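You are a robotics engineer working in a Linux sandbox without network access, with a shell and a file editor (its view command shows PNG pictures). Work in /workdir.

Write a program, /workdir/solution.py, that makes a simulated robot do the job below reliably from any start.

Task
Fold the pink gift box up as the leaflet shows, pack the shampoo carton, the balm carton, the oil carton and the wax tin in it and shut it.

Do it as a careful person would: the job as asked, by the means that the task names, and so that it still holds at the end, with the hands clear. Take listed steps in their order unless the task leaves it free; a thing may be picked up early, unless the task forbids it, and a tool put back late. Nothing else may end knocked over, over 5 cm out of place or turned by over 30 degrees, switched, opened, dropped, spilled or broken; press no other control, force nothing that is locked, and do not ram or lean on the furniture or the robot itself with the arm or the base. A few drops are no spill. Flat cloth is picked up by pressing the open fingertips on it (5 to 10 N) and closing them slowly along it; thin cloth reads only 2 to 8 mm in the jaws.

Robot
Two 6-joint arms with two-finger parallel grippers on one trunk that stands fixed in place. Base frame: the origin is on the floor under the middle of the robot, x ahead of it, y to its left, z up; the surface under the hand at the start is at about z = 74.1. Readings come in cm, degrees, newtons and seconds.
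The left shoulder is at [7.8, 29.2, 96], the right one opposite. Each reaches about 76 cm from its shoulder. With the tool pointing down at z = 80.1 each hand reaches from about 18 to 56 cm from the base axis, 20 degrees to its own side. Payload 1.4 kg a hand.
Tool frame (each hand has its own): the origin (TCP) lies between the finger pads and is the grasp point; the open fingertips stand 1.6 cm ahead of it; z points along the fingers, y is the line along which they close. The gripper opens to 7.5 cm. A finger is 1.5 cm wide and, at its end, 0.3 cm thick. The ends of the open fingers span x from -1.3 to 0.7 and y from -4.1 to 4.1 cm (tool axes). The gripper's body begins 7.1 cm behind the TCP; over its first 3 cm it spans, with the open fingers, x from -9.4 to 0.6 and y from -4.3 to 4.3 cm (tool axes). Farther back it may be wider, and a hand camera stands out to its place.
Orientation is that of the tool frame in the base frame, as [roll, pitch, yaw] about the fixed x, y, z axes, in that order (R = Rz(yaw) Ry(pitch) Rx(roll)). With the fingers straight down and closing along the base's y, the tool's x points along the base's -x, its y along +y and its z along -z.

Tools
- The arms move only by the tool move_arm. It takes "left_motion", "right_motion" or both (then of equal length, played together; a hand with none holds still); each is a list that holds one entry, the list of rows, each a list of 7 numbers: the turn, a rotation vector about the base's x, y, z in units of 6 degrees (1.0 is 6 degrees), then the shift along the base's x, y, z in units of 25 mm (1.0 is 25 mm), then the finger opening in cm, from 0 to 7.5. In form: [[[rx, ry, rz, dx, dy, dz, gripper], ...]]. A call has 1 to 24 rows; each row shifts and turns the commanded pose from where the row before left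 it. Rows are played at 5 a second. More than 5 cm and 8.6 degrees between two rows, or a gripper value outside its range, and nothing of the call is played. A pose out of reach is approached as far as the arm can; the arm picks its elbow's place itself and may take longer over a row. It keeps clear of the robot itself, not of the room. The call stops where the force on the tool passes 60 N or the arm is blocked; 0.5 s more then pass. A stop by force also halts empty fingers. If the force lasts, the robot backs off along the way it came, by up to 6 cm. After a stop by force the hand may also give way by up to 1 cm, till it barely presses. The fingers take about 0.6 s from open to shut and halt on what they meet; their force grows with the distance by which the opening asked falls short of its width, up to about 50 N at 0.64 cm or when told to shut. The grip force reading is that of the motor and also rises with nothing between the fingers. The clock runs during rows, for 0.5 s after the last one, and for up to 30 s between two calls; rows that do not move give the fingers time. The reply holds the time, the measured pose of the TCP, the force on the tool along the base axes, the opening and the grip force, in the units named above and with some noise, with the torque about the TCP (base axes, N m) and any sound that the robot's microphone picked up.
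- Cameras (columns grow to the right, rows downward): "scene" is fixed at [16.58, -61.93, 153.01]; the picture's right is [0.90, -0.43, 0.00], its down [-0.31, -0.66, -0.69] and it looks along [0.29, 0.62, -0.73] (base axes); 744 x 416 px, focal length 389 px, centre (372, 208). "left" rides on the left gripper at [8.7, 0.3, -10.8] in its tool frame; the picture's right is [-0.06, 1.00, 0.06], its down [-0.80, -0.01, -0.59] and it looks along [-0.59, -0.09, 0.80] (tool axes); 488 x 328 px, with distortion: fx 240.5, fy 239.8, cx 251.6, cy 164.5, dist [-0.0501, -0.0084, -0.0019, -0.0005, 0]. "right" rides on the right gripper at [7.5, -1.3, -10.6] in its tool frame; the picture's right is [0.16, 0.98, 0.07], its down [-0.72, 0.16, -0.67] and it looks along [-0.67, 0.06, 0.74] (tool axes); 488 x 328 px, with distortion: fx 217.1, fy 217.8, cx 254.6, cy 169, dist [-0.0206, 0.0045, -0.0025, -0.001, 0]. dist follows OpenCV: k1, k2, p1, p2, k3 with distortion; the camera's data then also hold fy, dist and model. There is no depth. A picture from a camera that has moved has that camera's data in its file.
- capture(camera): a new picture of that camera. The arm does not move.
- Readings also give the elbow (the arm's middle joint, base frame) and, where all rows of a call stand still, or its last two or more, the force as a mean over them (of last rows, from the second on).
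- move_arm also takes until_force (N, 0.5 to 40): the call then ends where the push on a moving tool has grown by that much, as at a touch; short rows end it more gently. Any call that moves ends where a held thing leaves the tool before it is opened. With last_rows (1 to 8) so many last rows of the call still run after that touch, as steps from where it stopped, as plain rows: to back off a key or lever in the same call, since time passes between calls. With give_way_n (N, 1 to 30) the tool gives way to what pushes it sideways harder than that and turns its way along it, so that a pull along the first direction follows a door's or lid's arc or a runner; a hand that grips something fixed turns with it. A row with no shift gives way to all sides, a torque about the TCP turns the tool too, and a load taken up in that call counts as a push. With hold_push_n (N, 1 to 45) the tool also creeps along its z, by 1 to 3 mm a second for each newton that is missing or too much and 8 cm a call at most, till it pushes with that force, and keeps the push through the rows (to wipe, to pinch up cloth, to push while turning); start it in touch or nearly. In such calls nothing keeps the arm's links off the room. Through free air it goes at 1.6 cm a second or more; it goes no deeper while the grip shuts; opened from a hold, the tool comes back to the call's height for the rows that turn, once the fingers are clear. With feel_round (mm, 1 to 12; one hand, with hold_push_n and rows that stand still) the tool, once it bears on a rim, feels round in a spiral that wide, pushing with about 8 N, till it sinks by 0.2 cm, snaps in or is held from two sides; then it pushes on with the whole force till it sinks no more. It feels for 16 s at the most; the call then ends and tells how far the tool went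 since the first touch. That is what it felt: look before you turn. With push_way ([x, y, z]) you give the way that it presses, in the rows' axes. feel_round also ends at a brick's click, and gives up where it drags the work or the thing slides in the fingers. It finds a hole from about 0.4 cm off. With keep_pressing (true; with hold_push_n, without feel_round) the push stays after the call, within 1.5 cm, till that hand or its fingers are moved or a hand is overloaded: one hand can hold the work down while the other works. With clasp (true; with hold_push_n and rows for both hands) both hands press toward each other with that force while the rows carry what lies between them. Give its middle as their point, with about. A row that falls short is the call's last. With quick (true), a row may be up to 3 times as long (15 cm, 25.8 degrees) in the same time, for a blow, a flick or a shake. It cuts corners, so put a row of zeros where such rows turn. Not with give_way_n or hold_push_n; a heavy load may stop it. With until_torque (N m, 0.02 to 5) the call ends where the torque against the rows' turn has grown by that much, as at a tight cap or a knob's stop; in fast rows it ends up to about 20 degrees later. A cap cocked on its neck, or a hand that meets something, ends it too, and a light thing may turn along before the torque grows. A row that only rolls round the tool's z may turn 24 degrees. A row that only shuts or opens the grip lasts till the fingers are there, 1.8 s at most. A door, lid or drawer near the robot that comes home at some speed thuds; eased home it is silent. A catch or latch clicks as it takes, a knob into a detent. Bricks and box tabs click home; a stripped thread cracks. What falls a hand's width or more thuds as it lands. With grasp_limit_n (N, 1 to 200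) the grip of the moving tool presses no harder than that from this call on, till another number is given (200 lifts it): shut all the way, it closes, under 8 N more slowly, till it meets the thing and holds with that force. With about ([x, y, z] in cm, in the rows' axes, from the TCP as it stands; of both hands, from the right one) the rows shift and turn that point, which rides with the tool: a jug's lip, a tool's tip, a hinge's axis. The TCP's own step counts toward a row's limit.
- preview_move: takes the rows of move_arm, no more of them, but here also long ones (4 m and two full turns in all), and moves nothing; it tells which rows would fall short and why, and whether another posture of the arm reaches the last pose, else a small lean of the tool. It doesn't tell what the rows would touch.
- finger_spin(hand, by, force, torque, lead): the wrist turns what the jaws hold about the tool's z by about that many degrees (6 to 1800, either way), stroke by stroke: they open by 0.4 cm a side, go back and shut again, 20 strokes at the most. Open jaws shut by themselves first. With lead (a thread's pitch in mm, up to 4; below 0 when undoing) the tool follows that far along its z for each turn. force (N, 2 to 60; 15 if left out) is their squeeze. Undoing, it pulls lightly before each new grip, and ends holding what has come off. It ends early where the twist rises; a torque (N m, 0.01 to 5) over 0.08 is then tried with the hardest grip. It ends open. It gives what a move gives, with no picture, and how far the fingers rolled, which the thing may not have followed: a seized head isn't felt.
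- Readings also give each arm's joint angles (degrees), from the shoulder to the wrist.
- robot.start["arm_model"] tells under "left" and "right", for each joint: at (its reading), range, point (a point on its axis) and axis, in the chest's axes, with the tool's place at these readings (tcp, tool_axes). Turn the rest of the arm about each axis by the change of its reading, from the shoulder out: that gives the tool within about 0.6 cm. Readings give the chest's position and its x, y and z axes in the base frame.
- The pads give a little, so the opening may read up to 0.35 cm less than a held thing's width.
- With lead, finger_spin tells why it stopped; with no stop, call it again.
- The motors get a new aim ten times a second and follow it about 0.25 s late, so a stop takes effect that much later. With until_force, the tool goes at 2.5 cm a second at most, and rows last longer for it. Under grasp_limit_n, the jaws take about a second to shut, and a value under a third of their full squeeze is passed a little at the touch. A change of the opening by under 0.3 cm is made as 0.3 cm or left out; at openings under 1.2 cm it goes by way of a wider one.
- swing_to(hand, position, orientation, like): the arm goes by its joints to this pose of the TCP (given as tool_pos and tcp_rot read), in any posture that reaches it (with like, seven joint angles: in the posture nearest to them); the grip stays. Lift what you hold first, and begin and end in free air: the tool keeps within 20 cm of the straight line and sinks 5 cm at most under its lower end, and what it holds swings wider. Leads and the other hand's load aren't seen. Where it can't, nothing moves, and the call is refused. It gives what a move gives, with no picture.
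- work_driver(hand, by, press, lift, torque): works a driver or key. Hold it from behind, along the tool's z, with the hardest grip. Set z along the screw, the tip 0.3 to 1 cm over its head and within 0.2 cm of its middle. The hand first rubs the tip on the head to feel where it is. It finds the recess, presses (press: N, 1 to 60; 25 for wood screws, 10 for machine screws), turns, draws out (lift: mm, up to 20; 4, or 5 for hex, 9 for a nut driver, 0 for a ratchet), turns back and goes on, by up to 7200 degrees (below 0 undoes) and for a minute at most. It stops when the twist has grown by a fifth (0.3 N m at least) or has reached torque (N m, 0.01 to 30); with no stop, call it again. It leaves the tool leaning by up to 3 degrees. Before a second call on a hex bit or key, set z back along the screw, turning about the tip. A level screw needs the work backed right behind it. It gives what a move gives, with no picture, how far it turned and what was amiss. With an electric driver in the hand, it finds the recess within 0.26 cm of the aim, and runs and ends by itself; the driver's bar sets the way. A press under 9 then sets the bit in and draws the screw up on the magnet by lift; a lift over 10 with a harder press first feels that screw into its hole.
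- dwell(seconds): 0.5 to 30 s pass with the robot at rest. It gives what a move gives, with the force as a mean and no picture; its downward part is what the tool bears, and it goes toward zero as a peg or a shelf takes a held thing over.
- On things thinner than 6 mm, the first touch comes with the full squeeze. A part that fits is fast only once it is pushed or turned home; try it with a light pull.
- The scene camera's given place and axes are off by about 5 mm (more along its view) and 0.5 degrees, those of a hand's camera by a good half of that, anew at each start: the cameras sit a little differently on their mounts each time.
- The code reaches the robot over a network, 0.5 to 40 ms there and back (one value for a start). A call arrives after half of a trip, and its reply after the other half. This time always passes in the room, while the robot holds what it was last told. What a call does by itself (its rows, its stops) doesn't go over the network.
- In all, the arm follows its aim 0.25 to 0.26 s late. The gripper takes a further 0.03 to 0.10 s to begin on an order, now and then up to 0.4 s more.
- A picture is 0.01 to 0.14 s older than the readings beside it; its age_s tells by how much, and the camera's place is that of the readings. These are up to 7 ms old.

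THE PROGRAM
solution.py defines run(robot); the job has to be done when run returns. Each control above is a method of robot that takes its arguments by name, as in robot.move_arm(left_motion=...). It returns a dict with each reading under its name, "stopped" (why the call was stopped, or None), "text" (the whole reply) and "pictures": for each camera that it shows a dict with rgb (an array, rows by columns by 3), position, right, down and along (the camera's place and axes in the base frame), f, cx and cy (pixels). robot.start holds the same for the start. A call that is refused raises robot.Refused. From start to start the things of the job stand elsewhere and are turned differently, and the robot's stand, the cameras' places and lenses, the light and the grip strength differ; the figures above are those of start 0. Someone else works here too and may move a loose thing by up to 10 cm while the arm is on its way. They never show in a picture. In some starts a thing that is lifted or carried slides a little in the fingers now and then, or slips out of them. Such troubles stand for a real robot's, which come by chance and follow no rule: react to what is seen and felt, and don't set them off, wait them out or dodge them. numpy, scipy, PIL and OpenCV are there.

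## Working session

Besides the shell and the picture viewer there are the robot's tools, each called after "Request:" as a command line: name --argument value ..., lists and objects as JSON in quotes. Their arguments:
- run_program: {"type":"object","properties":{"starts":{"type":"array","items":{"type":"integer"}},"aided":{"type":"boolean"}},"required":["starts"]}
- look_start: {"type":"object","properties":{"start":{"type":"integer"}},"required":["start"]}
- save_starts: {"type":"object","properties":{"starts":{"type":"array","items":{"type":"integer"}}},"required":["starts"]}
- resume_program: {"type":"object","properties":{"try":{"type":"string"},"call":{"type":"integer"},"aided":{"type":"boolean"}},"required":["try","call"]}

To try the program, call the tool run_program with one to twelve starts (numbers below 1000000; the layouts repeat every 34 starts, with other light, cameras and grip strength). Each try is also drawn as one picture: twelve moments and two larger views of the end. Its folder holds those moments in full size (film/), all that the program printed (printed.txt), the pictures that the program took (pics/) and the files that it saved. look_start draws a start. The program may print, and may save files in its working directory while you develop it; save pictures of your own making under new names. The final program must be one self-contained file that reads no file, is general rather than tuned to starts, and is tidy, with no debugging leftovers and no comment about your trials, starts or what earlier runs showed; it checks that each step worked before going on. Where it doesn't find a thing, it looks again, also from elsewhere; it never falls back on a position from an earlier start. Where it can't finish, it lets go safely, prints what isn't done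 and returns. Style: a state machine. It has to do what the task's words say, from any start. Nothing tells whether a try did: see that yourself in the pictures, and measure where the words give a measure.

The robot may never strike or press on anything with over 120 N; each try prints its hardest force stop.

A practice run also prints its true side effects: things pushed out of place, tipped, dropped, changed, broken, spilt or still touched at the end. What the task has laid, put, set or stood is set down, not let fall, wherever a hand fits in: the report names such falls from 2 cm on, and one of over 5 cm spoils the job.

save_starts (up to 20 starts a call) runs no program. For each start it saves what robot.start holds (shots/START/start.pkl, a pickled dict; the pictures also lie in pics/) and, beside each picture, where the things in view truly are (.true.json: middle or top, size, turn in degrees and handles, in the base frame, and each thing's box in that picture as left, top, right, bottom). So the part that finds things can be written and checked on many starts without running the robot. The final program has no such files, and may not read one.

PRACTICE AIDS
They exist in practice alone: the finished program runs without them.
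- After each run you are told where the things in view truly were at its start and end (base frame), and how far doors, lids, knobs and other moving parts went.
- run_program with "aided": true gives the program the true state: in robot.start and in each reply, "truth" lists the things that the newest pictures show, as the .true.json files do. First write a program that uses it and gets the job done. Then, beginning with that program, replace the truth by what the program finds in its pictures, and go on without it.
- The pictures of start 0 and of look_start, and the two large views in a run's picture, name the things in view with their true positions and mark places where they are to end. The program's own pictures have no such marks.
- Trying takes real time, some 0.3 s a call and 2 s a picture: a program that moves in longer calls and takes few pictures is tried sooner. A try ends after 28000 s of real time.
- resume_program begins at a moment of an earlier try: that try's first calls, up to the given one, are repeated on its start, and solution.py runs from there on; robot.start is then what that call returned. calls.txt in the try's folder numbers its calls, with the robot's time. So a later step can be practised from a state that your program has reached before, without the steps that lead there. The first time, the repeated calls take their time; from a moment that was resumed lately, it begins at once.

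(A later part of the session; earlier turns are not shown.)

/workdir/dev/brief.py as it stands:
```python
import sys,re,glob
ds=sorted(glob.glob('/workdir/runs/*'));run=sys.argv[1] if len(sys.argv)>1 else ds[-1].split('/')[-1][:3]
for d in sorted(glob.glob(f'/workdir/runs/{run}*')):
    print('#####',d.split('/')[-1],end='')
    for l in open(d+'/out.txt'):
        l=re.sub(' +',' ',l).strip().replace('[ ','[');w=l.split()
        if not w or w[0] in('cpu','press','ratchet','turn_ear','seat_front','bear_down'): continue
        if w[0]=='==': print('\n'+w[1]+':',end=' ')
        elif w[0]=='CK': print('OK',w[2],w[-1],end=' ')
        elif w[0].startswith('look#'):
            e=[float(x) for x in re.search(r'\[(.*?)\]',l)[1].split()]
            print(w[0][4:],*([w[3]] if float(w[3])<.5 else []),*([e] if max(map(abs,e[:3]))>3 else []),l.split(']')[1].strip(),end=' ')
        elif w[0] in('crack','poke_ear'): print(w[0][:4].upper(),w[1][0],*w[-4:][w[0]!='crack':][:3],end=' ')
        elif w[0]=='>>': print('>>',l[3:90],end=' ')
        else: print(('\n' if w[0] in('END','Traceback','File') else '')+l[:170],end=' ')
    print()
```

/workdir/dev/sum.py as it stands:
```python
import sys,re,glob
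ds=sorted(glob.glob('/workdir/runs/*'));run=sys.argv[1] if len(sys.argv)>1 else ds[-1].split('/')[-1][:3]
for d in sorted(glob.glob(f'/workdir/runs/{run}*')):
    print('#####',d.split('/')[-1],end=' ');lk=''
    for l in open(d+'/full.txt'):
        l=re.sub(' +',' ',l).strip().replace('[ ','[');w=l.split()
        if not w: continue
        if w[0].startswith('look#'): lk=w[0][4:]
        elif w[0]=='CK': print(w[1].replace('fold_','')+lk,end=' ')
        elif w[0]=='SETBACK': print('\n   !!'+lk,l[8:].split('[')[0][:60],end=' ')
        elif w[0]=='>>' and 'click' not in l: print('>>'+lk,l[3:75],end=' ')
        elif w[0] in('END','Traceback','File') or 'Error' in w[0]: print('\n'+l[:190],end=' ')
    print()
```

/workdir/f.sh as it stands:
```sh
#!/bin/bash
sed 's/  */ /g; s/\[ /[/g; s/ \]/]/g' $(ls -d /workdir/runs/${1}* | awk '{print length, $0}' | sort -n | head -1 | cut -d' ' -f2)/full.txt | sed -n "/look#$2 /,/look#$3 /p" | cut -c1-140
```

Request:
run_program --starts '[1,6,9,19,22,5,13,15]' --aided true

```text
start 1: the program ran to its end; ended at 587 s after 491 calls; force stops 0; side effects: none; picture: runs/085_start1/film.png
truly, at the start (base frame, cm): pink gift box middle [50.0, -9.0, 74.9], turned -7.0 degrees; shampoo carton middle [46.9, -35.9, 75.9], turned 14.0 degrees; pink gift box inside top [50.0, -8.9, 75.1], turned -7.0 degrees; balm carton middle [45.9, -46.4, 76.0], turned 150.0 degrees; oil carton middle [56.2, 32.2, 75.9], turned -156.0 degrees; wax tin middle [35.9, 27.6, 76.0], turned -88.0 degrees; pink gift box left front ear middle [37.2, -18.3, 74.9], turned to -0.0 degrees (shut 90.0, open 0.0); pink gift box inner wall middle [48.0, -24.8, 74.9], turned to 0.0 degrees (shut 90.0, open 0.0); pink gift box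 wall top middle [48.3, -22.1, 74.9], turned to -0.0 degrees (shut 90.0, open 0.0); pink gift box left side middle [38.5, -7.6, 74.9], turned to 0.0 degrees (shut 90.0, open 0.0); pink gift box front wall middle [48.7, -19.5, 74.9], turned to -0.0 degrees (shut 90.0, open 0.0); pink gift box left back ear middle [39.9, 2.8, 74.9], turned to 0.0 degrees (shut 90.0, open 0.0); pink gift box left lid wing middle [42.1, 13.0, 74.9], turned to 0.0 degrees (shut 90.0, open 0.0); pink gift box right front ear middle [60.1, -21.1, 74.9], turned to -0.0 degrees (shut 90.0, open 0.0); pink gift box back wall middle [51.3, 1.4, 74.9], turned to -0.0 degrees (shut 90.0, open 0.0); pink gift box lid middle [52.5, 11.3, 74.9], turned to 0.0 degrees (shut 90.0, open 0.0)
truly, at the end (base frame, cm): pink gift box middle [48.3, -6.7, 75.0], turned 8.0 degrees; shampoo carton middle [46.9, -35.9, 75.9], turned 14.0 degrees; pink gift box inside top [48.3, -6.5, 75.1], turned 8.0 degrees; oil carton middle [56.2, 32.2, 75.9], turned -156.0 degrees; wax tin middle [35.9, 27.6, 76.0], turned -88.0 degrees; pink gift box left front ear middle [39.9, -18.8, 77.1], turned to -1.3 degrees (shut 90.0, open 0.0); pink gift box left side middle [38.5, -8.1, 77.2], turned to 69.9 degrees (shut 90.0, open 0.0); pink gift box front wall middle [49.8, -17.1, 75.0], turned to 0.0 degrees (shut 90.0, open 0.0); pink gift box wall top middle [50.2, -19.8, 75.0], turned to -0.0 degrees (shut 90.0, open 0.0); pink gift box inner wall middle [50.6, -22.4, 75.0], turned to 0.0 degrees (shut 90.0, open 0.0); pink gift box back wall middle [46.9, 3.7, 75.0], turned to -0.0 degrees (shut 90.0, open 0.0); pink gift box right front ear middle [61.2, -15.7, 75.0], turned to 0.4 degrees (shut 90.0, open 0.0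); pink gift box lid flap middle [44.1, 23.1, 75.0], turned to 0.0 degrees (shut 90.0, open 0.0); pink gift box right side middle [59.7, -5.1, 75.0], turned to 0.3 degrees (shut 90.0, open 0.0); pink gift box left lid wing middle [35.0, 12.4, 75.0], turned to 0.1 degrees (shut 90.0, open 0.0); pink gift box right back ear middle [58.2, 5.3, 75.0], turned to 0.2 degrees (shut 90.0, open 0.0)
truly, parts that move: pink gift box left front ear turns from 90 (shut) to 0 (open) degrees: -0 at the start, -1.3 to 0.1 on the way, -1.3 at the end; pink gift box inner wall turns from 90 (shut) to 0 (open) degrees: 0 at the start, 0 to 0 on the way, 0 at the end; pink gift box wall top turns from 90 (shut) to 0 (open) degrees: -0 at the start, -0 to -0 on the way, -0 at the end; pink gift box left side turns from 90 (shut) to 0 (open) degrees: 0 at the start, 0 to 114.7 on the way, 69.9 at the end; pink gift box front wall turns from 90 (shut) to 0 (open) degrees: -0 at the start, -0 to 0.5 on the way, 0 at the end; pink gift box left back ear turns from 90 (shut) to 0 (open) degrees: 0 at the start, 0 to 0.1 on the way, 0.1 at the end; pink gift box left lid wing turns from 90 (shut) to 0 (open) degrees: 0 at the start, 0 to 0.1 on the way, 0.1 at the end; pink gift box right front ear turns from 90 (shut) to 0 (open) degrees: -0 at the start, -0 to 0.6 on the way, 0.4 at the end

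start 6: the program ran to its end; ended at 1964 s after 1447 calls; force stops 1, the hardest at 60 N; side effects: care box is still touched; picture: runs/085_start6/film.png
truly, at the start (base frame, cm): pink gift box middle [50.7, 5.0, 74.1], turned 0.0 degrees; shampoo carton middle [42.9, 43.4, 75.0], turned 44.0 degrees; pink gift box inside top [50.7, 5.2, 74.3], turned 0.0 degrees; balm carton middle [38.0, -36.3, 75.1], turned -124.0 degrees; oil carton middle [59.1, -35.0, 75.1], turned 164.0 degrees; wax tin middle [32.5, -5.3, 75.1], turned -33.0 degrees; pink gift box left back ear middle [39.2, 15.5, 74.1], turned to 0.0 degrees (shut 90.0, open 0.0); pink gift box left side middle [39.2, 5.0, 74.1], turned to 0.0 degrees (shut 90.0, open 0.0); pink gift box left lid wing middle [40.2, 25.8, 74.1], turned to 0.0 degrees (shut 90.0, open 0.0); pink gift box back wall middle [50.7, 15.6, 74.1], turned to -0.0 degrees (shut 90.0, open 0.0); pink gift box left front ear middle [39.2, -5.7, 74.1], turned to -0.0 degrees (shut 90.0, open 0.0); pink gift box lid middle [50.7, 25.6, 74.1], turned to 0.0 degrees (shut 90.0, open 0.0); pink gift box inner wall middle [50.7, -10.8, 74.1], turned to 0.0 degrees (shut 90.0, open 0.0); pink gift box front wall middle [50.7, -5.5, 74.1], turned to -0.0 degrees (shut 90.0, open 0.0); pink gift box wall top middle [50.7, -8.2, 74.1], turned to -0.0 degrees (shut 90.0, open 0.0); pink gift box lid flap middle [50.6, 35.1, 74.1], turned to 0.0 degrees (shut 90.0, open 0.0)
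truly, at the end (base frame, cm): pink gift box middle [36.6, 0.0, 74.1], turned -16.0 degrees; shampoo carton middle [42.9, 43.4, 75.0], turned 44.0 degrees; pink gift box inside top [36.6, 0.1, 74.3], turned -16.0 degrees; balm carton middle [38.0, -36.3, 75.1], turned -124.0 degrees; wax tin middle [36.1, -25.1, 75.1], turned -95.0 degrees; pink gift box inner wall middle [34.5, -7.2, 76.6], turned to 97.7 degrees (shut 90.0, open 0.0); pink gift box right lid wing middle [52.5, 17.0, 74.9], turned to 0.2 degrees (shut 90.0, open 0.0); pink gift box front wall middle [34.3, -7.9, 76.5], turned to 89.5 degrees (shut 90.0, open 0.0); pink gift box wall top middle [34.4, -7.6, 78.9], turned to 81.3 degrees (shut 90.0, open 0.0); pink gift box left side middle [27.8, 2.5, 76.5], turned to 88.8 degrees (shut 90.0, open 0.0); pink gift box right side middle [45.4, -2.6, 76.5], turned to 88.8 degrees (shut 90.0, open 0.0); pink gift box lid middle [42.3, 19.7, 74.8], turned to 3.2 degrees (shut 90.0, open 0.0); pink gift box lid flap middle [44.7, 27.9, 77.1], turned to 56.7 degrees (shut 90.0, open 0.0); pink gift box right back ear middle [45.1, 5.7, 76.5], turned to 90.3 degrees (shut 90.0, open 0.0); pink gift box left back ear middle [32.5, 9.7, 76.5], turned to 82.5 degrees (shut 90.0, open 0.0); pink gift box back wall middle [39.5, 10.1, 74.2], turned to 1.4 degrees (shut 90.0, open 0.0)
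truly, parts that move: pink gift box left back ear turns from 90 (shut) to 0 (open) degrees: 0 at the start, -5 to 145.2 on the way, 82.5 at the end; pink gift box left side turns from 90 (shut) to 0 (open) degrees: 0 at the start, 0 to 109.5 on the way, 88.8 at the end; pink gift box left lid wing turns from 90 (shut) to 0 (open) degrees: 0 at the start, -2.6 to 0.3 on the way, 0.1 at the end; pink gift box back wall turns from 90 (shut) to 0 (open) degrees: -0 at the start, -2.2 to 90.6 on the way, 1.4 at the end; pink gift box left front ear turns from 90 (shut) to 0 (open) degrees: -0 at the start, -4.9 to 152.4 on the way, 89.9 at the end; pink gift box lid turns from 90 (shut) to 0 (open) degrees: 0 at the start, -1.4 to 18.7 on the way, 3.2 at the end; pink gift box inner wall turns from 90 (shut) to 0 (open) degrees: 0 at the start, 0 to 108.2 on the way, 97.7 at the end; pink gift box front wall turns from 90 (shut) to 0 (open) degrees: -0 at the start, -0.3 to 110.4 on the way, 89.5 at the end

start 9: the program ran to its end; ended at 944 s after 670 calls; force stops 0; side effects: none; picture: runs/085_start9/film.png
truly, at the start (base frame, cm): pink gift box middle [49.7, -18.2, 73.7], turned 14.0 degrees; shampoo carton middle [53.4, -48.6, 74.6], turned -161.0 degrees; pink gift box inside top [49.7, -18.0, 73.9], turned 14.0 degrees; balm carton middle [37.5, -41.7, 74.7], turned 120.0 degrees; oil carton middle [52.2, 34.4, 74.7], turned -68.0 degrees; wax tin middle [42.3, 24.9, 74.6], turned -5.0 degrees; pink gift box left lid wing middle [34.5, -0.6, 73.7], turned to 0.0 degrees (shut 90.0, open 0.0); pink gift box left side middle [38.6, -21.0, 73.7], turned to 0.0 degrees (shut 90.0, open 0.0); pink gift box lid flap middle [42.4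, 11.0, 73.7], turned to 0.0 degrees (shut 90.0, open 0.0); pink gift box left back ear middle [36.0, -10.9, 73.7], turned to 0.0 degrees (shut 90.0, open 0.0); pink gift box left front ear middle [41.2, -31.4, 73.7], turned to -0.0 degrees (shut 90.0, open 0.0); pink gift box lid middle [44.7, 1.7, 73.7], turned to 0.0 degrees (shut 90.0, open 0.0); pink gift box front wall middle [52.3, -28.4, 73.7], turned to -0.0 degrees (shut 90.0, open 0.0); pink gift box back wall middle [47.2, -8.0, 73.7], turned to -0.0 degrees (shut 90.0, open 0.0); pink gift box wall top middle [52.9, -31.0, 73.7], turned to -0.0 degrees (shut 90.0, open 0.0); pink gift box inner wall middle [53.6, -33.6, 73.7], turned to 0.0 degrees (shut 90.0, open 0.0)
truly, at the end (base frame, cm): pink gift box middle [40.0, -15.4, 73.7], turned 7.0 degrees; shampoo carton middle [53.4, -48.6, 74.6], turned -161.0 degrees; pink gift box inside top [39.9, -15.3, 73.9], turned 7.0 degrees; balm carton middle [34.0, -47.4, 74.7], turned 119.0 degrees; oil carton middle [52.2, 34.4, 74.7], turned -68.0 degrees; wax tin middle [42.3, 24.9, 74.6], turned -5.0 degrees; pink gift box inner wall middle [41.7, -28.9, 77.9], turned to 1.4 degrees (shut 90.0, open 0.0); pink gift box left front ear middle [34.4, -23.9, 76.4], turned to 91.3 degrees (shut 90.0, open 0.0); pink gift box wall top middle [41.6, -28.1, 75.3], turned to 54.7 degrees (shut 90.0, open 0.0); pink gift box front wall middle [41.3, -25.8, 74.4], turned to 16.0 degrees (shut 90.0, open 0.0); pink gift box lid middle [37.4, 4.9, 73.7], turned to -0.0 degrees (shut 90.0, open 0.0); pink gift box right front ear middle [47.3, -22.2, 76.3], turned to 92.8 degrees (shut 90.0, open 0.0); pink gift box lid flap middle [36.2, 14.4, 73.7], turned to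 0.0 degrees (shut 90.0, open 0.0); pink gift box right lid wing middle [47.8, 6.6, 73.7], turned to 0.4 degrees (shut 90.0, open 0.0); pink gift box back wall middle [38.6, -5.0, 73.7], turned to 0.0 degrees (shut 90.0, open 0.0); pink gift box left side middle [30.6, -16.6, 76.1], turned to 82.3 degrees (shut 90.0, open 0.0)
truly, parts that move: pink gift box left lid wing turns from 90 (shut) to 0 (open) degrees: 0 at the start, 0 to 0 on the way, 0 at the end; pink gift box left side turns from 90 (shut) to 0 (open) degrees: 0 at the start, 0 to 160.7 on the way, 82.3 at the end; pink gift box lid flap turns from 90 (shut) to 0 (open) degrees: 0 at the start, 0 to 0 on the way, 0 at the end; pink gift box left back ear turns from 90 (shut) to 0 (open) degrees: 0 at the start, -69.8 to 172 on the way, 92.2 at the end; pink gift box left front ear turns from 90 (shut) to 0 (open) degrees: -0 at the start, -69.6 to 172 on the way, 91.3 at the end; pink gift box lid turns from 90 (shut) to 0 (open) degrees: 0 at the start, -0.2 to 0.2 on the way, -0 at the end; pink gift box front wall turns from 90 (shut) to 0 (open) degrees: -0 at the start, -0.1 to 57.2 on the way, 16 at the end; pink gift box back wall turns from 90 (shut) to 0 (open) degrees: -0 at the start, -0.6 to 0.2 on the way, 0 at the end

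start 19: the program ran to its end; ended at 1573 s after 1122 calls; force stops 0; side effects: none; picture: runs/085_start19/film.png
truly, at the start (base frame, cm): pink gift box middle [43.0, 1.0, 74.4], turned -37.0 degrees; shampoo carton middle [45.0, -36.3, 75.4], turned 166.0 degrees; pink gift box inside top [43.1, 1.1, 74.6], turned -37.0 degrees; balm carton middle [32.2, -47.1, 75.4], turned -175.0 degrees; oil carton middle [36.0, 44.5, 75.5], turned -77.0 degrees; wax tin middle [39.8, 29.9, 75.3], turned 157.0 degrees; pink gift box inner wall middle [33.4, -11.6, 74.4], turned to 0.0 degrees (shut 90.0, open 0.0); pink gift box wall top middle [35.0, -9.5, 74.4], turned to -0.0 degrees (shut 90.0, open 0.0); pink gift box right front ear middle [45.6, -14.6, 74.4], turned to -0.0 degrees (shut 90.0, open 0.0); pink gift box front wall middle [36.6, -7.4, 74.4], turned to -0.0 degrees (shut 90.0, open 0.0); pink gift box left side middle [33.9, 8.0, 74.4], turned to 0.0 degrees (shut 90.0, open 0.0); pink gift box left back ear middle [40.3, 16.3, 74.4], turned to 0.0 degrees (shut 90.0, open 0.0); pink gift box left front ear middle [27.4, -0.6, 74.4], turned to -0.0 degrees (shut 90.0, open 0.0); pink gift box right side middle [52.2, -6.0, 74.4], turned to 0.0 degrees (shut 90.0, open 0.0); pink gift box back wall middle [49.4, 9.3, 74.4], turned to -0.0 degrees (shut 90.0, open 0.0); pink gift box left lid wing middle [47.3, 23.9, 74.4], turned to 0.0 degrees (shut 90.0, open 0.0)
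truly, at the end (base frame, cm): pink gift box middle [43.0, 9.7, 74.4], turned -13.0 degrees; shampoo carton middle [47.8, -44.1, 75.4], turned 90.0 degrees; pink gift box inside top [43.0, 9.9, 74.6], turned -13.0 degrees; balm carton middle [37.5, 10.8, 75.7], turned -103.0 degrees; oil carton middle [36.0, 44.5, 75.5], turned -77.0 degrees; pink gift box left side middle [34.0, 11.8, 76.8], turned to 88.8 degrees (shut 90.0, open 0.0); pink gift box left front ear middle [35.1, 3.5, 76.8], turned to 89.6 degrees (shut 90.0, open 0.0); pink gift box wall top middle [41.3, 2.1, 79.2], turned to 83.2 degrees (shut 90.0, open 0.0); pink gift box left back ear middle [38.3, 18.7, 76.8], turned to 92.0 degrees (shut 90.0, open 0.0); pink gift box inner wall middle [41.3, 2.5, 76.9], turned to 95.9 degrees (shut 90.0, open 0.0); pink gift box front wall middle [41.2, 1.8, 76.8], turned to 89.4 degrees (shut 90.0, open 0.0); pink gift box back wall middle [45.2, 19.6, 75.8], turned to 34.0 degrees (shut 90.0, open 0.0); pink gift box right back ear middle [51.0, 15.9, 76.8], turned to 92.0 degrees (shut 90.0, open 0.0); pink gift box right side middle [51.9, 7.7, 76.8], turned to 88.8 degrees (shut 90.0, open 0.0); pink gift box left lid wing middle [39.1, 31.3, 77.9], turned to 96.7 degrees (shut 90.0, open 0.0); pink gift box lid middle [47.3, 28.9, 76.1], turned to -41.0 degrees (shut 90.0, open 0.0)
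truly, parts that move: pink gift box inner wall turns from 90 (shut) to 0 (open) degrees: 0 at the start, 0 to 110.7 on the way, 95.9 at the end; pink gift box wall top turns from 90 (shut) to 0 (open) degrees: -0 at the start, -0.2 to 96.6 on the way, 83.2 at the end; pink gift box right front ear turns from 90 (shut) to 0 (open) degrees: -0 at the start, -26.5 to 172 on the way, 89.9 at the end; pink gift box front wall turns from 90 (shut) to 0 (open) degrees: -0 at the start, -0.1 to 91 on the way, 89.4 at the end; pink gift box left side turns from 90 (shut) to 0 (open) degrees: 0 at the start, 0 to 147.1 on the way, 88.8 at the end; pink gift box left back ear turns from 90 (shut) to 0 (open) degrees: 0 at the start, -23.1 to 172 on the way, 92 at the end; pink gift box left front ear turns from 90 (shut) to 0 (open) degrees: -0 at the start, -22.9 to 172 on the way, 89.6 at the end; pink gift box right side turns from 90 (shut) to 0 (open) degrees: 0 at the start, 0 to 148.3 on the way, 88.8 at the end

start 22: the program ran to its end; ended at 1454 s after 1077 calls; force stops 0; side effects: none; picture: runs/085_start22/film.png
truly, at the start (base frame, cm): pink gift box middle [44.0, 9.3, 73.6], turned 171.0 degrees; shampoo carton middle [48.3, 35.1, 74.5], turned -117.0 degrees; pink gift box inside top [44.0, 9.2, 73.8], turned 171.0 degrees; balm carton middle [55.4, -33.6, 74.6], turned -74.0 degrees; oil carton middle [41.0, -29.2, 74.5], turned -90.0 degrees; wax tin middle [35.9, 39.0, 74.6], turned 158.0 degrees; pink gift box right lid wing middle [30.4, -9.7, 73.6], turned to 0.0 degrees (shut 90.0, open 0.0); pink gift box right back ear middle [31.0, 0.7, 73.6], turned to 0.0 degrees (shut 90.0, open 0.0); pink gift box right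 front ear middle [34.2, 21.7, 73.6], turned to -0.0 degrees (shut 90.0, open 0.0); pink gift box right side middle [32.6, 11.1, 73.6], turned to -0.0 degrees (shut 90.0, open 0.0); pink gift box lid middle [40.9, -11.0, 73.6], turned to -0.0 degrees (shut 90.0, open 0.0); pink gift box back wall middle [42.4, -1.1, 73.6], turned to -0.0 degrees (shut 90.0, open 0.0); pink gift box lid flap middle [39.4, -20.4, 73.6], turned to 0.0 degrees (shut 90.0, open 0.0); pink gift box front wall middle [45.6, 19.7, 73.6], turned to -0.0 degrees (shut 90.0, open 0.0); pink gift box wall top middle [46.0, 22.4, 73.6], turned to -0.0 degrees (shut 90.0, open 0.0); pink gift box inner wall middle [46.4, 25.0, 73.6], turned to -0.0 degrees (shut 90.0, open 0.0)
truly, at the end (base frame, cm): pink gift box middle [47.4, 8.1, 73.6], turned 170.0 degrees; shampoo carton middle [48.3, 35.1, 74.5], turned -117.0 degrees; pink gift box inside top [47.3, 7.9, 73.8], turned 170.0 degrees; balm carton middle [55.4, -33.6, 74.6], turned -74.0 degrees; oil carton middle [44.1, -36.5, 74.5], turned -90.0 degrees; wax tin middle [35.9, 39.0, 74.6], turned 158.0 degrees; pink gift box lid flap middle [42.3, -20.3, 77.5], turned to 58.0 degrees (shut 90.0, open 0.0); pink gift box right lid wing middle [35.4, -10.6, 76.6], turned to 96.3 degrees (shut 90.0, open 0.0); pink gift box wall top middle [48.8, 15.8, 78.4], turned to 79.2 degrees (shut 90.0, open 0.0); pink gift box front wall middle [48.8, 16.1, 76.0], turned to 89.5 degrees (shut 90.0, open 0.0); pink gift box inner wall middle [48.7, 15.4, 76.1], turned to 99.8 degrees (shut 90.0, open 0.0); pink gift box lid middle [43.8, -12.1, 74.8], turned to 5.1 degrees (shut 90.0, open 0.0); pink gift box right side middle [38.4, 9.7, 76.0],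 turned to 89.6 degrees (shut 90.0, open 0.0); pink gift box left lid wing middle [52.2, -13.6, 76.6], turned to 95.8 degrees (shut 90.0, open 0.0); pink gift box right back ear middle [39.6, 1.6, 76.0], turned to 91.7 degrees (shut 90.0, open 0.0); pink gift box back wall middle [45.5, -2.3, 73.7], turned to 2.2 degrees (shut 90.0, open 0.0)
truly, parts that move: pink gift box right lid wing turns from 90 (shut) to 0 (open) degrees: 0 at the start, 0 to 172 on the way, 96.3 at the end; pink gift box right back ear turns from 90 (shut) to 0 (open) degrees: 0 at the start, -31.5 to 172 on the way, 91.7 at the end; pink gift box right front ear turns from 90 (shut) to 0 (open) degrees: -0 at the start, -31.1 to 172 on the way, 89.6 at the end; pink gift box right side turns from 90 (shut) to 0 (open) degrees: -0 at the start, -0 to 149.6 on the way, 89.6 at the end; pink gift box lid turns from 90 (shut) to 0 (open) degrees: -0 at the start, -0.1 to 38.3 on the way, 5.1 at the end; pink gift box back wall turns from 90 (shut) to 0 (open) degrees: -0 at the start, -0.7 to 78.5 on the way, 2.2 at the end; pink gift box lid flap turns from 90 (shut) to 0 (open) degrees: 0 at the start, 0 to 106.7 on the way, 58 at the end; pink gift box front wall turns from 90 (shut) to 0 (open) degrees: -0 at the start, -0.2 to 90.6 on the way, 89.5 at the end

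start 5: the program ran to its end; ended at 1540 s after 1158 calls; force stops 0; side effects: none; picture: runs/085_start5/film.png
truly, at the start (base frame, cm): pink gift box middle [40.0, -7.2, 74.2], turned -10.0 degrees; shampoo carton middle [45.3, -40.8, 75.1], turned 113.0 degrees; pink gift box inside top [40.0, -7.0, 74.4], turned -10.0 degrees; balm carton middle [60.4, 30.3, 75.1], turned -35.0 degrees; oil carton middle [32.7, -31.3, 75.3], turned -137.0 degrees; wax tin middle [35.8, 35.1, 75.1], turned -53.0 degrees; pink gift box wall top middle [37.6, -20.2, 74.2], turned to -0.0 degrees (shut 90.0, open 0.0); pink gift box inner wall middle [37.2, -22.8, 74.2], turned to 0.0 degrees (shut 90.0, open 0.0); pink gift box front wall middle [38.1, -17.6, 74.2], turned to -0.0 degrees (shut 90.0, open 0.0); pink gift box left front ear middle [26.8, -15.7, 74.2], turned to -0.0 degrees (shut 90.0, open 0.0); pink gift box left back ear middle [30.6, 5.2, 74.2], turned to 0.0 degrees (shut 90.0, open 0.0); pink gift box right front ear middle [49.4, -19.9, 74.2], turned to -0.0 degrees (shut 90.0, open 0.0); pink gift box left side middle [28.7, -5.1, 74.2], turned to 0.0 degrees (shut 90.0, open 0.0); pink gift box left lid wing middle [33.4, 15.2, 74.2], turned to 0.0 degrees (shut 90.0, open 0.0); pink gift box right side middle [51.3, -9.3, 74.2], turned to 0.0 degrees (shut 90.0, open 0.0); pink gift box back wall middle [41.9, 3.1, 74.2], turned to -0.0 degrees (shut 90.0, open 0.0)
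truly, at the end (base frame, cm): pink gift box middle [39.7, -16.3, 74.2], turned -5.0 degrees; shampoo carton middle [41.8, -12.1, 75.4], turned 174.0 degrees; pink gift box inside top [39.7, -16.1, 74.4], turned -5.0 degrees; balm carton middle [33.9, -14.5, 75.4], turned -94.0 degrees; oil carton middle [45.4, -18.9, 75.6], turned -98.0 degrees; wax tin middle [39.9, -17.0, 75.4], turned -34.0 degrees; pink gift box wall top middle [39.0, -24.1, 79.0], turned to 83.7 degrees (shut 90.0, open 0.0); pink gift box lid middle [40.4, -8.0, 85.2], turned to 57.9 degrees (shut 90.0, open 0.0); pink gift box front wall middle [39.0, -24.4, 76.6], turned to 89.4 degrees (shut 90.0, open 0.0); pink gift box inner wall middle [39.1, -23.7, 76.7], turned to 95.3 degrees (shut 90.0, open 0.0); pink gift box left lid wing middle [31.6, -9.1, 84.8], turned to 90.1 degrees (shut 90.0, open 0.0); pink gift box left front ear middle [32.8, -23.6, 76.6], turned to 89.6 degrees (shut 90.0, open 0.0); pink gift box lid flap middle [40.0, -12.6, 91.8], turned to 84.5 degrees (shut 90.0, open 0.0); pink gift box back wall middle [40.5, -6.7, 76.1], turned to 53.0 degrees (shut 90.0, open 0.0); pink gift box left back ear middle [33.8, -7.9, 76.6], turned to 90.2 degrees (shut 90.0, open 0.0); pink gift box right lid wing middle [49.0, -10.6, 84.8], turned to 87.6 degrees (shut 90.0, open 0.0)
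truly, parts that move: pink gift box wall top turns from 90 (shut) to 0 (open) degrees: -0 at the start, -0 to 98.1 on the way, 83.7 at the end; pink gift box inner wall turns from 90 (shut) to 0 (open) degrees: 0 at the start, 0 to 110.7 on the way, 95.3 at the end; pink gift box front wall turns from 90 (shut) to 0 (open) degrees: -0 at the start, -0.1 to 91.2 on the way, 89.4 at the end; pink gift box left front ear turns from 90 (shut) to 0 (open) degrees: -0 at the start, -44.7 to 172 on the way, 89.6 at the end; pink gift box left back ear turns from 90 (shut) to 0 (open) degrees: 0 at the start, -45.1 to 172 on the way, 90.2 at the end; pink gift box right front ear turns from 90 (shut) to 0 (open) degrees: -0 at the start, -41 to 172 on the way, 89.6 at the end; pink gift box left side turns from 90 (shut) to 0 (open) degrees: 0 at the start, 0 to 153.4 on the way, 89.7 at the end; pink gift box left lid wing turns from 90 (shut) to 0 (open) degrees: 0 at the start, 0 to 172 on the way, 90.1 at the end

start 13: the program ran to its end; ended at 1380 s after 1018 calls; force stops 1, the hardest at 60 N; side effects: none; picture: runs/085_start13/film.png
truly, at the start (base frame, cm): pink gift box middle [43.0, -1.1, 74.2], turned 48.0 degrees; shampoo carton middle [44.0, 30.6, 75.2], turned 113.0 degrees; pink gift box inside top [42.9, -1.0, 74.4], turned 48.0 degrees; balm carton middle [39.3, -40.8, 75.1], turned 122.0 degrees; oil carton middle [51.8, -31.6, 75.1], turned -39.0 degrees; wax tin middle [63.0, 37.8, 75.2], turned 100.0 degrees; pink gift box left side middle [35.3, -9.6, 74.2], turned to 0.0 degrees (shut 90.0, open 0.0); pink gift box left back ear middle [27.6, -2.6, 74.2], turned to 0.0 degrees (shut 90.0, open 0.0); pink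 gift box left front ear middle [43.3, -16.8, 74.2], turned to -0.0 degrees (shut 90.0, open 0.0); pink gift box back wall middle [35.2, 6.0, 74.2], turned to -0.0 degrees (shut 90.0, open 0.0); pink gift box front wall middle [50.9, -8.1, 74.2], turned to -0.0 degrees (shut 90.0, open 0.0); pink gift box left lid wing middle [20.5, 5.1, 74.2], turned to 0.0 degrees (shut 90.0, open 0.0); pink gift box wall top middle [52.8, -9.9, 74.2], turned to -0.0 degrees (shut 90.0, open 0.0); pink gift box inner wall middle [54.8, -11.7, 74.2], turned to -0.0 degrees (shut 90.0, open 0.0); pink gift box lid middle [27.8, 12.7, 74.2], turned to -0.0 degrees (shut 90.0, open 0.0); pink gift box right side middle [50.8, 7.5, 74.2], turned to 0.0 degrees (shut 90.0, open 0.0)
truly, at the end (base frame, cm): pink gift box middle [38.1, -8.2, 74.2], turned -7.0 degrees; shampoo carton middle [41.3, -3.9, 75.5], turned 174.0 degrees; pink gift box inside top [38.2, -8.1, 74.4], turned -7.0 degrees; balm carton middle [32.9, -7.3, 75.4], turned -97.0 degrees; oil carton middle [58.0, -31.0, 75.1], turned -40.0 degrees; wax tin middle [63.0, 37.8, 75.2], turned 100.0 degrees; leaflet middle [73.3, -13.9, 87.3], turned -84.0 degrees; pink gift box lid flap middle [41.7, 20.4, 77.9], turned to 57.9 degrees (shut 90.0, open 0.0); pink gift box right side middle [47.3, -9.4, 76.6], turned to 88.7 degrees (shut 90.0, open 0.0); pink gift box wall top middle [37.2, -16.0, 79.0], turned to 80.1 degrees (shut 90.0, open 0.0); pink gift box front wall middle [37.2, -16.4, 76.6], turned to 89.5 degrees (shut 90.0, open 0.0); pink gift box left lid wing middle [32.3, 13.2, 77.0], turned to 98.6 degrees (shut 90.0, open 0.0); pink gift box lid middle [40.6, 12.1, 75.2], turned to 5.2 degrees (shut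 90.0, open 0.0); pink gift box right back ear middle [45.6, -1.2, 76.6], turned to 87.4 degrees (shut 90.0, open 0.0); pink gift box right lid wing middle [49.2, 11.1, 77.1], turned to 93.7 degrees (shut 90.0, open 0.0); pink gift box left side middle [29.0, -7.1, 76.6], turned to 89.5 degrees (shut 90.0, open 0.0)
truly, parts that move: pink gift box left side turns from 90 (shut) to 0 (open) degrees: 0 at the start, 0 to 150.3 on the way, 89.5 at the end; pink gift box left back ear turns from 90 (shut) to 0 (open) degrees: 0 at the start, -33.7 to 172 on the way, 92.3 at the end; pink gift box left front ear turns from 90 (shut) to 0 (open) degrees: -0 at the start, -33.3 to 172 on the way, 89.6 at the end; pink gift box back wall turns from 90 (shut) to 0 (open) degrees: -0 at the start, -0.6 to 90.6 on the way, 1.5 at the end; pink gift box front wall turns from 90 (shut) to 0 (open) degrees: -0 at the start, -0.1 to 90.6 on the way, 89.5 at the end; pink gift box left lid wing turns from 90 (shut) to 0 (open) degrees: 0 at the start, 0 to 172 on the way, 98.6 at the end; pink gift box wall top turns from 90 (shut) to 0 (open) degrees: -0 at the start, -0.2 to 112.9 on the way, 80.1 at the end; pink gift box inner wall turns from 90 (shut) to 0 (open) degrees: -0 at the start, -0 to 108.2 on the way, 98.9 at the end

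start 15: the program ran to its end; ended at 1048 s after 762 calls; force stops 0; side effects: none; picture: runs/085_start15/film.png
truly, at the start (base frame, cm): pink gift box middle [43.2, 0.6, 73.3], turned 1.0 degrees; shampoo carton middle [47.1, 37.3, 74.3], turned 18.0 degrees; pink gift box inside top [43.2, 0.7, 73.5], turned 1.0 degrees; balm carton middle [61.7, -30.0, 74.3], turned 77.0 degrees; oil carton middle [29.0, -41.9, 74.3], turned 81.0 degrees; wax tin middle [27.2, 32.5, 74.3], turned -140.0 degrees; pink gift box left lid wing middle [32.3, 21.2, 73.3], turned to 0.0 degrees (shut 90.0, open 0.0); pink gift box lid middle [42.9, 21.1, 73.3], turned to 0.0 degrees (shut 90.0, open 0.0); pink gift box left back ear middle [31.5, 10.8, 73.3], turned to 0.0 degrees (shut 90.0, open 0.0); pink gift box back wall middle [43.0, 11.1, 73.3], turned to -0.0 degrees (shut 90.0, open 0.0); pink gift box left front ear middle [31.9, -10.4, 73.3], turned to -0.0 degrees (shut 90.0, open 0.0); pink gift box lid flap middle [42.7, 30.6, 73.3], turned to 0.0 degrees (shut 90.0, open 0.0); pink gift box wall top middle [43.5, -12.6, 73.3], turned to -0.0 degrees (shut 90.0, open 0.0); pink gift box inner wall middle [43.5, -15.3, 73.3], turned to 0.0 degrees (shut 90.0, open 0.0); pink gift box front wall middle [43.4, -10.0, 73.3], turned to -0.0 degrees (shut 90.0, open 0.0); pink gift box left side middle [31.7, 0.4, 73.3], turned to 0.0 degrees (shut 90.0, open 0.0)
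truly, at the end (base frame, cm): pink gift box middle [39.9, 1.0, 73.3], turned 0.0 degrees; shampoo carton middle [47.1, 37.3, 74.3], turned 18.0 degrees; pink gift box inside top [39.9, 1.2, 73.5], turned 0.0 degrees; balm carton middle [61.7, -30.0, 74.3], turned 77.0 degrees; oil carton middle [29.0, -41.9, 74.3], turned 81.0 degrees; wax tin middle [27.2, 32.5, 74.3], turned -140.0 degrees; pink gift box lid flap middle [39.7, 31.1, 73.3], turned to 0.0 degrees (shut 90.0, open 0.0); pink gift box left lid wing middle [29.3, 21.8, 73.3], turned to 0.1 degrees (shut 90.0, open 0.0); pink gift box lid middle [39.8, 21.5, 73.3], turned to -0.0 degrees (shut 90.0, open 0.0); pink gift box right lid wing middle [50.3, 21.9, 73.3], turned to 0.0 degrees (shut 90.0, open 0.0); pink gift box wall top middle [40.0, -10.1, 77.4], turned to 33.4 degrees (shut 90.0, open 0.0); pink gift box inner wall middle [40.0, -8.0, 78.6], turned to 71.5 degrees (shut 90.0, open 0.0); pink gift box left back ear middle [33.3, 8.7, 75.7], turned to 92.5 degrees (shut 90.0, open 0.0); pink gift box back wall middle [39.8, 11.5, 73.3], turned to 0.0 degrees (shut 90.0, open 0.0); pink gift box front wall middle [40.0, -8.6, 75.2], turned to 52.3 degrees (shut 90.0, open 0.0); pink gift box left front ear middle [33.7, -6.9, 75.7], turned to 88.8 degrees (shut 90.0, open 0.0)
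truly, parts that move: pink gift box left lid wing turns from 90 (shut) to 0 (open) degrees: 0 at the start, 0 to 0.1 on the way, 0.1 at the end; pink gift box lid turns from 90 (shut) to 0 (open) degrees: 0 at the start, -0.2 to 0.1 on the way, -0 at the end; pink gift box left back ear turns from 90 (shut) to 0 (open) degrees: 0 at the start, -77.7 to 172 on the way, 92.5 at the end; pink gift box back wall turns from 90 (shut) to 0 (open) degrees: -0 at the start, -0.3 to 0.6 on the way, 0 at the end; pink gift box left front ear turns from 90 (shut) to 0 (open) degrees: -0 at the start, -77.3 to 172 on the way, 88.8 at the end; pink gift box lid flap turns from 90 (shut) to 0 (open) degrees: 0 at the start, 0 to 0 on the way, 0 at the end; pink gift box wall top turns from 90 (shut) to 0 (open) degrees: -0 at the start, -0.2 to 109.2 on the way, 33.4 at the end; pink gift box inner wall turns from 90 (shut) to 0 (open) degrees: 0 at the start, 0 to 120.7 on the way, 71.5 at the end
```

```bash
cd /workdir && python3 dev/sum.py
```

```text
##### 085_start1 survey#1 
   !!#10 the box has crept away crease  
   !!#20 the box has crept away crease  
   !!#28 the box has crept away crease  
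   !!#36 the box has crept away crease  >>#43 right hand out of reach, approached as far as the arm can: row 4 (row 4: 
   !!#44 the box has crept away crease  >>#51 right hand out of reach, approached as far as the arm can: row 4 (row 4: 
   !!#51 the right arm fell short play  
   !!#57 the box has crept away crease  
   !!#69 the box has crept away crease  
END call 491 t=587 fe-=-1 s-=70 box=48.3,-6.7,8,t0 
##### 085_start13 survey#1 >>#13 stopped in row 9 (left hand): the force on the tool passed its limit at  
   !!#13 the left arm was stopped play  sides#24 ears#50 >>#55 stopped in row 5 (right hand): the held thing left the tool; the command 
   !!#55 the front wall did not roll over seat_front  front#62 raise_back#67 tucks#88 
   !!#97 the oil carton is not where it was confirm  
   !!#102 the oil carton is not where it was confirm  
   !!#107 the oil carton is not where it was confirm  
   !!#112 the oil carton is not where it was confirm  
   !!#117 the oil carton is not where it was confirm  
   !!#122 the oil carton is not where it was confirm  
END call 1018 t=1380 s-=90 be-=92 fe-=90 back=2 front=90 w-=99 rim=80 inner=99 lid=5 s+=89 w+=94 flap=58 be+=87 fe+=90 box=38.1,-8.2,-7,t0 
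##### 085_start15 survey#1 sides#21 ears#41 
   !!#46 the front wall did not roll over seat_front  
   !!#53 the tabs have not clicked home fold_front  
   !!#60 the tabs have not clicked home fold_front  
   !!#67 the tabs have not clicked home fold_front  
   !!#74 the tabs have not clicked home fold_front  
   !!#81 the tabs have not clicked home fold_front  
END call 762 t=1048 be-=92 fe-=89 rim=33 inner=72 front=52 s-=90 be+=92 s+=90 fe+=89 box=39.9,1.0,0,t0 
##### 085_start19 survey#1 sides#17 ears#42 >>#50 stopped in row 4 (right hand): the held thing left the tool; the command >>#50 stopped in row 3 (right hand): the held thing left the tool; the command front#51 raise_back#56 
   !!#59 the box has been moved look_again  >>#79 stopped in row 6 (left hand): the held thing left the tool; the commande 
   !!#86 the flap does not stay up crease  tucks#113 
   !!#114 the balm carton is not where it was confirm  
File "solution.py", line 2373, in work 
File "solution.py", line 2489, in attempt 
File "solution.py", line 2215, in pack 
File "solution.py", line 1728, in arrange 
File "solution.py", line 1690, in clear_for 
File "solution.py", line 2210, in plan 
KeyError: 'shampoo carton' 
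END call 1122 t=1572 inner=96 rim=83 fe+=90 front=89 s-=89 be-=92 fe-=90 s+=89 back=34 w-=97 lid=-41 be+=92 flap=55 w+=93 box=43.0,9.7,-13,t0 
##### 085_start22 survey#1 >>#32 stopped in row 4 (left hand): the arm was blocked (hand on something out 
   !!#32 the left arm was stopped play  sides#48 ears#70 
   !!#75 the front wall did not roll over seat_front  >>#80 stopped in row 3 (left hand): the held thing left the tool; the commande front#81 
   !!#87 the back wall did not come up raise_back  raise_back#93 tucks#113 
File "solution.py", line 2373, in work 
File "solution.py", line 2489, in attempt 
File "solution.py", line 2215, in pack 
File "solution.py", line 1728, in arrange 
File "solution.py", line 1690, in clear_for 
File "solution.py", line 2210, in plan 
KeyError: 'balm carton' 
END call 1077 t=1454 w+=96 be+=92 fe+=90 s+=90 lid=5 back=2 flap=58 front=90 rim=79 inner=100 s-=89 be-=92 fe-=90 w-=96 box=47.4,8.1,170,t0 
##### 085_start5 survey#1 sides#19 ears#43 front#49 raise_back#54 tucks#70 pack#86 
   !!#94 the lid does not stay shut shut  tucks#103 pack#103 
   !!#113 the lid does not stay shut shut  tucks#119 pack#119 
   !!#125 the lid does not come down set_ajar  tucks#131 pack#131 
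   !!#133 the back wall did not come up shut  tucks#139 pack#139 
   !!#141 the back wall did not come up shut  
END call 1158 t=1535 rim=84 inner=95 front=89 fe-=90 be-=90 fe+=90 s-=90 w-=90 s+=89 back=53 lid=58 flap=84 w+=88 be+=88 box=39.7,-16.3,-5,t0 
##### 085_start6 survey#1 >>#18 stopped in row 16 (left hand): the held thing left the tool; the command >>#46 stopped in row 14 (left hand): the held thing left the tool; the command 
   !!#47 the side does not stay up crease  
   !!#53 the box has crept away crease  >>#60 stopped in row 22 (left hand): the force on the tool passed its limit at 
   !!#60 the left arm was stopped play  sides#64 
   !!#90 an ear does not stay in fold_ears  ears#114 
   !!#119 the front wall did not roll over seat_front  
   !!#124 the front wall did not roll over seat_front  
   !!#129 the front wall did not roll over seat_front  front#137 raise_back#145 
   !!#177 the wing does not stay up crease  
END call 1447 t=1964 be-=82 s-=89 back=1 fe-=90 lid=3 inner=98 front=90 rim=81 flap=57 s+=89 fe+=90 be+=90 box=36.6,0.0,-16,t0 
##### 085_start9 survey#1 sides#30 ears#54 
   !!#59 the front wall did not come up fold_front  
   !!#64 the front wall did not come up fold_front  
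   !!#69 the front wall did not come up fold_front  
   !!#74 the front wall did not come up fold_front  
   !!#79 the front wall did not come up fold_front  
   !!#84 the front wall did not come up fold_front  
END call 670 t=939 s-=82 be-=92 fe-=91 front=16 rim=55 inner=1 be+=91 s+=86 fe+=93 box=40.0,-15.4,7,t0 
```

```bash
cd /workdir && python3 dev/brief.py 085_start1 | cut -c1-260 | sed -n 2,8p; ./f.sh 085_start1 7 9 | cut -c1-110
```

```text
survey: OK c24 box=50.0,-9.0,-7,t0 
fold_sides: CRAC r -90 19 4.7 #4 s-:-2/0 CRAC r -90 19 4.7 #6 s-:-2/0 CRAC r -90 19 4.7 #8 s-:-1/1 CRAC r -90 19 4.7 #10 s-:-1/0 SETBACK the box has crept away crease ['fold_sides', 'crease'] 
recover: #11 s-:1/0 #12 s-:2/0 
fold_sides: slide [45.6 -8. 1.1] CRAC r -90 19 4.7 #18 s-:2/1 CRAC r -90 19 4.7 #20 s-:3/0 SETBACK the box has crept away crease ['fold_sides', 'crease'] 
recover: #21 s-:3/0 #22 s-:4/0 
fold_sides: slide [45.6 -8. 3. ] CRAC r -90 19 4.7 #28 s-:3/1 SETBACK the box has crept away crease ['fold_sides', 'crease'] 
recover: #29 s-:3/1 #30 s-:4/1 
 look#7 c61 r 0.86 [-0.3 0.3 -0.1 -0.7] 
 r [-6.9 -6. 0.9] m [-0.1 0. -0.2] F [2 1 -1] g7.5/0 
 r [-6.9 -6. 0.9] m [-0. -0. -0.2] F [-1 0 0] g7.5/0 
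 r [-6.9 -6. 0.9] m [-0. -0. -0.2] F [0 0 0] g7.5/0 
 r [-6.7 -5.8 0.8] m [0.1 0.2 0.5] F [0 0 -6] g7.5/0 
 r [-7.1 -5.9 0.1] m [-0.3 0.1 -0.2] F [-7 1 -30] g7.4/0 
 r [-7.1 -5.9 -0.] m [-0.3 0.1 -0.3] F [-6 -1 -30] g7.4/0 
 r [-7.1 -5.9 -0.1] m [-0.3 0.1 -0.4] F [-2 -1 -34] g7.4/0 
 r [-7.2 -6. -0.1] m [-0.4 0. -0.4] F [-1 -1 -31] g6.9/16 
 r [-6.8 -6.4 0.4] m [1.5 -0.4 0.2] F [6 2 -28] g5.3/0 box=52.9,-8.3,-1,t0
 r [-6.7 -6.4 0.4] m [1.6 -0.4 0.1] F [4 1 -28] g6.2/0 
 r [-7. -5.9 2.8] m [0.1 0.1 0.3] F [-2 0 1] g7.5/0 box=53.3,-8.3,-1,t0
 r [-7. -6. 3.1] m [-0. -0. 0.1] F [-1 0 0] g7.5/0 
 look#8 c76 rs 0.83 [-0.4 0.2 -0.1 -0.2] s-:-1/1
 crack right side- 6 -90 19 4.7 26
 r [-7. -6.1 2.5] m [-0.1 -0.1 -0.] F [-2 -2 0] g7.5/0 
 look#9 c78 r 0.85 [-0.4 0.2 -0.1 -0.2] 
```

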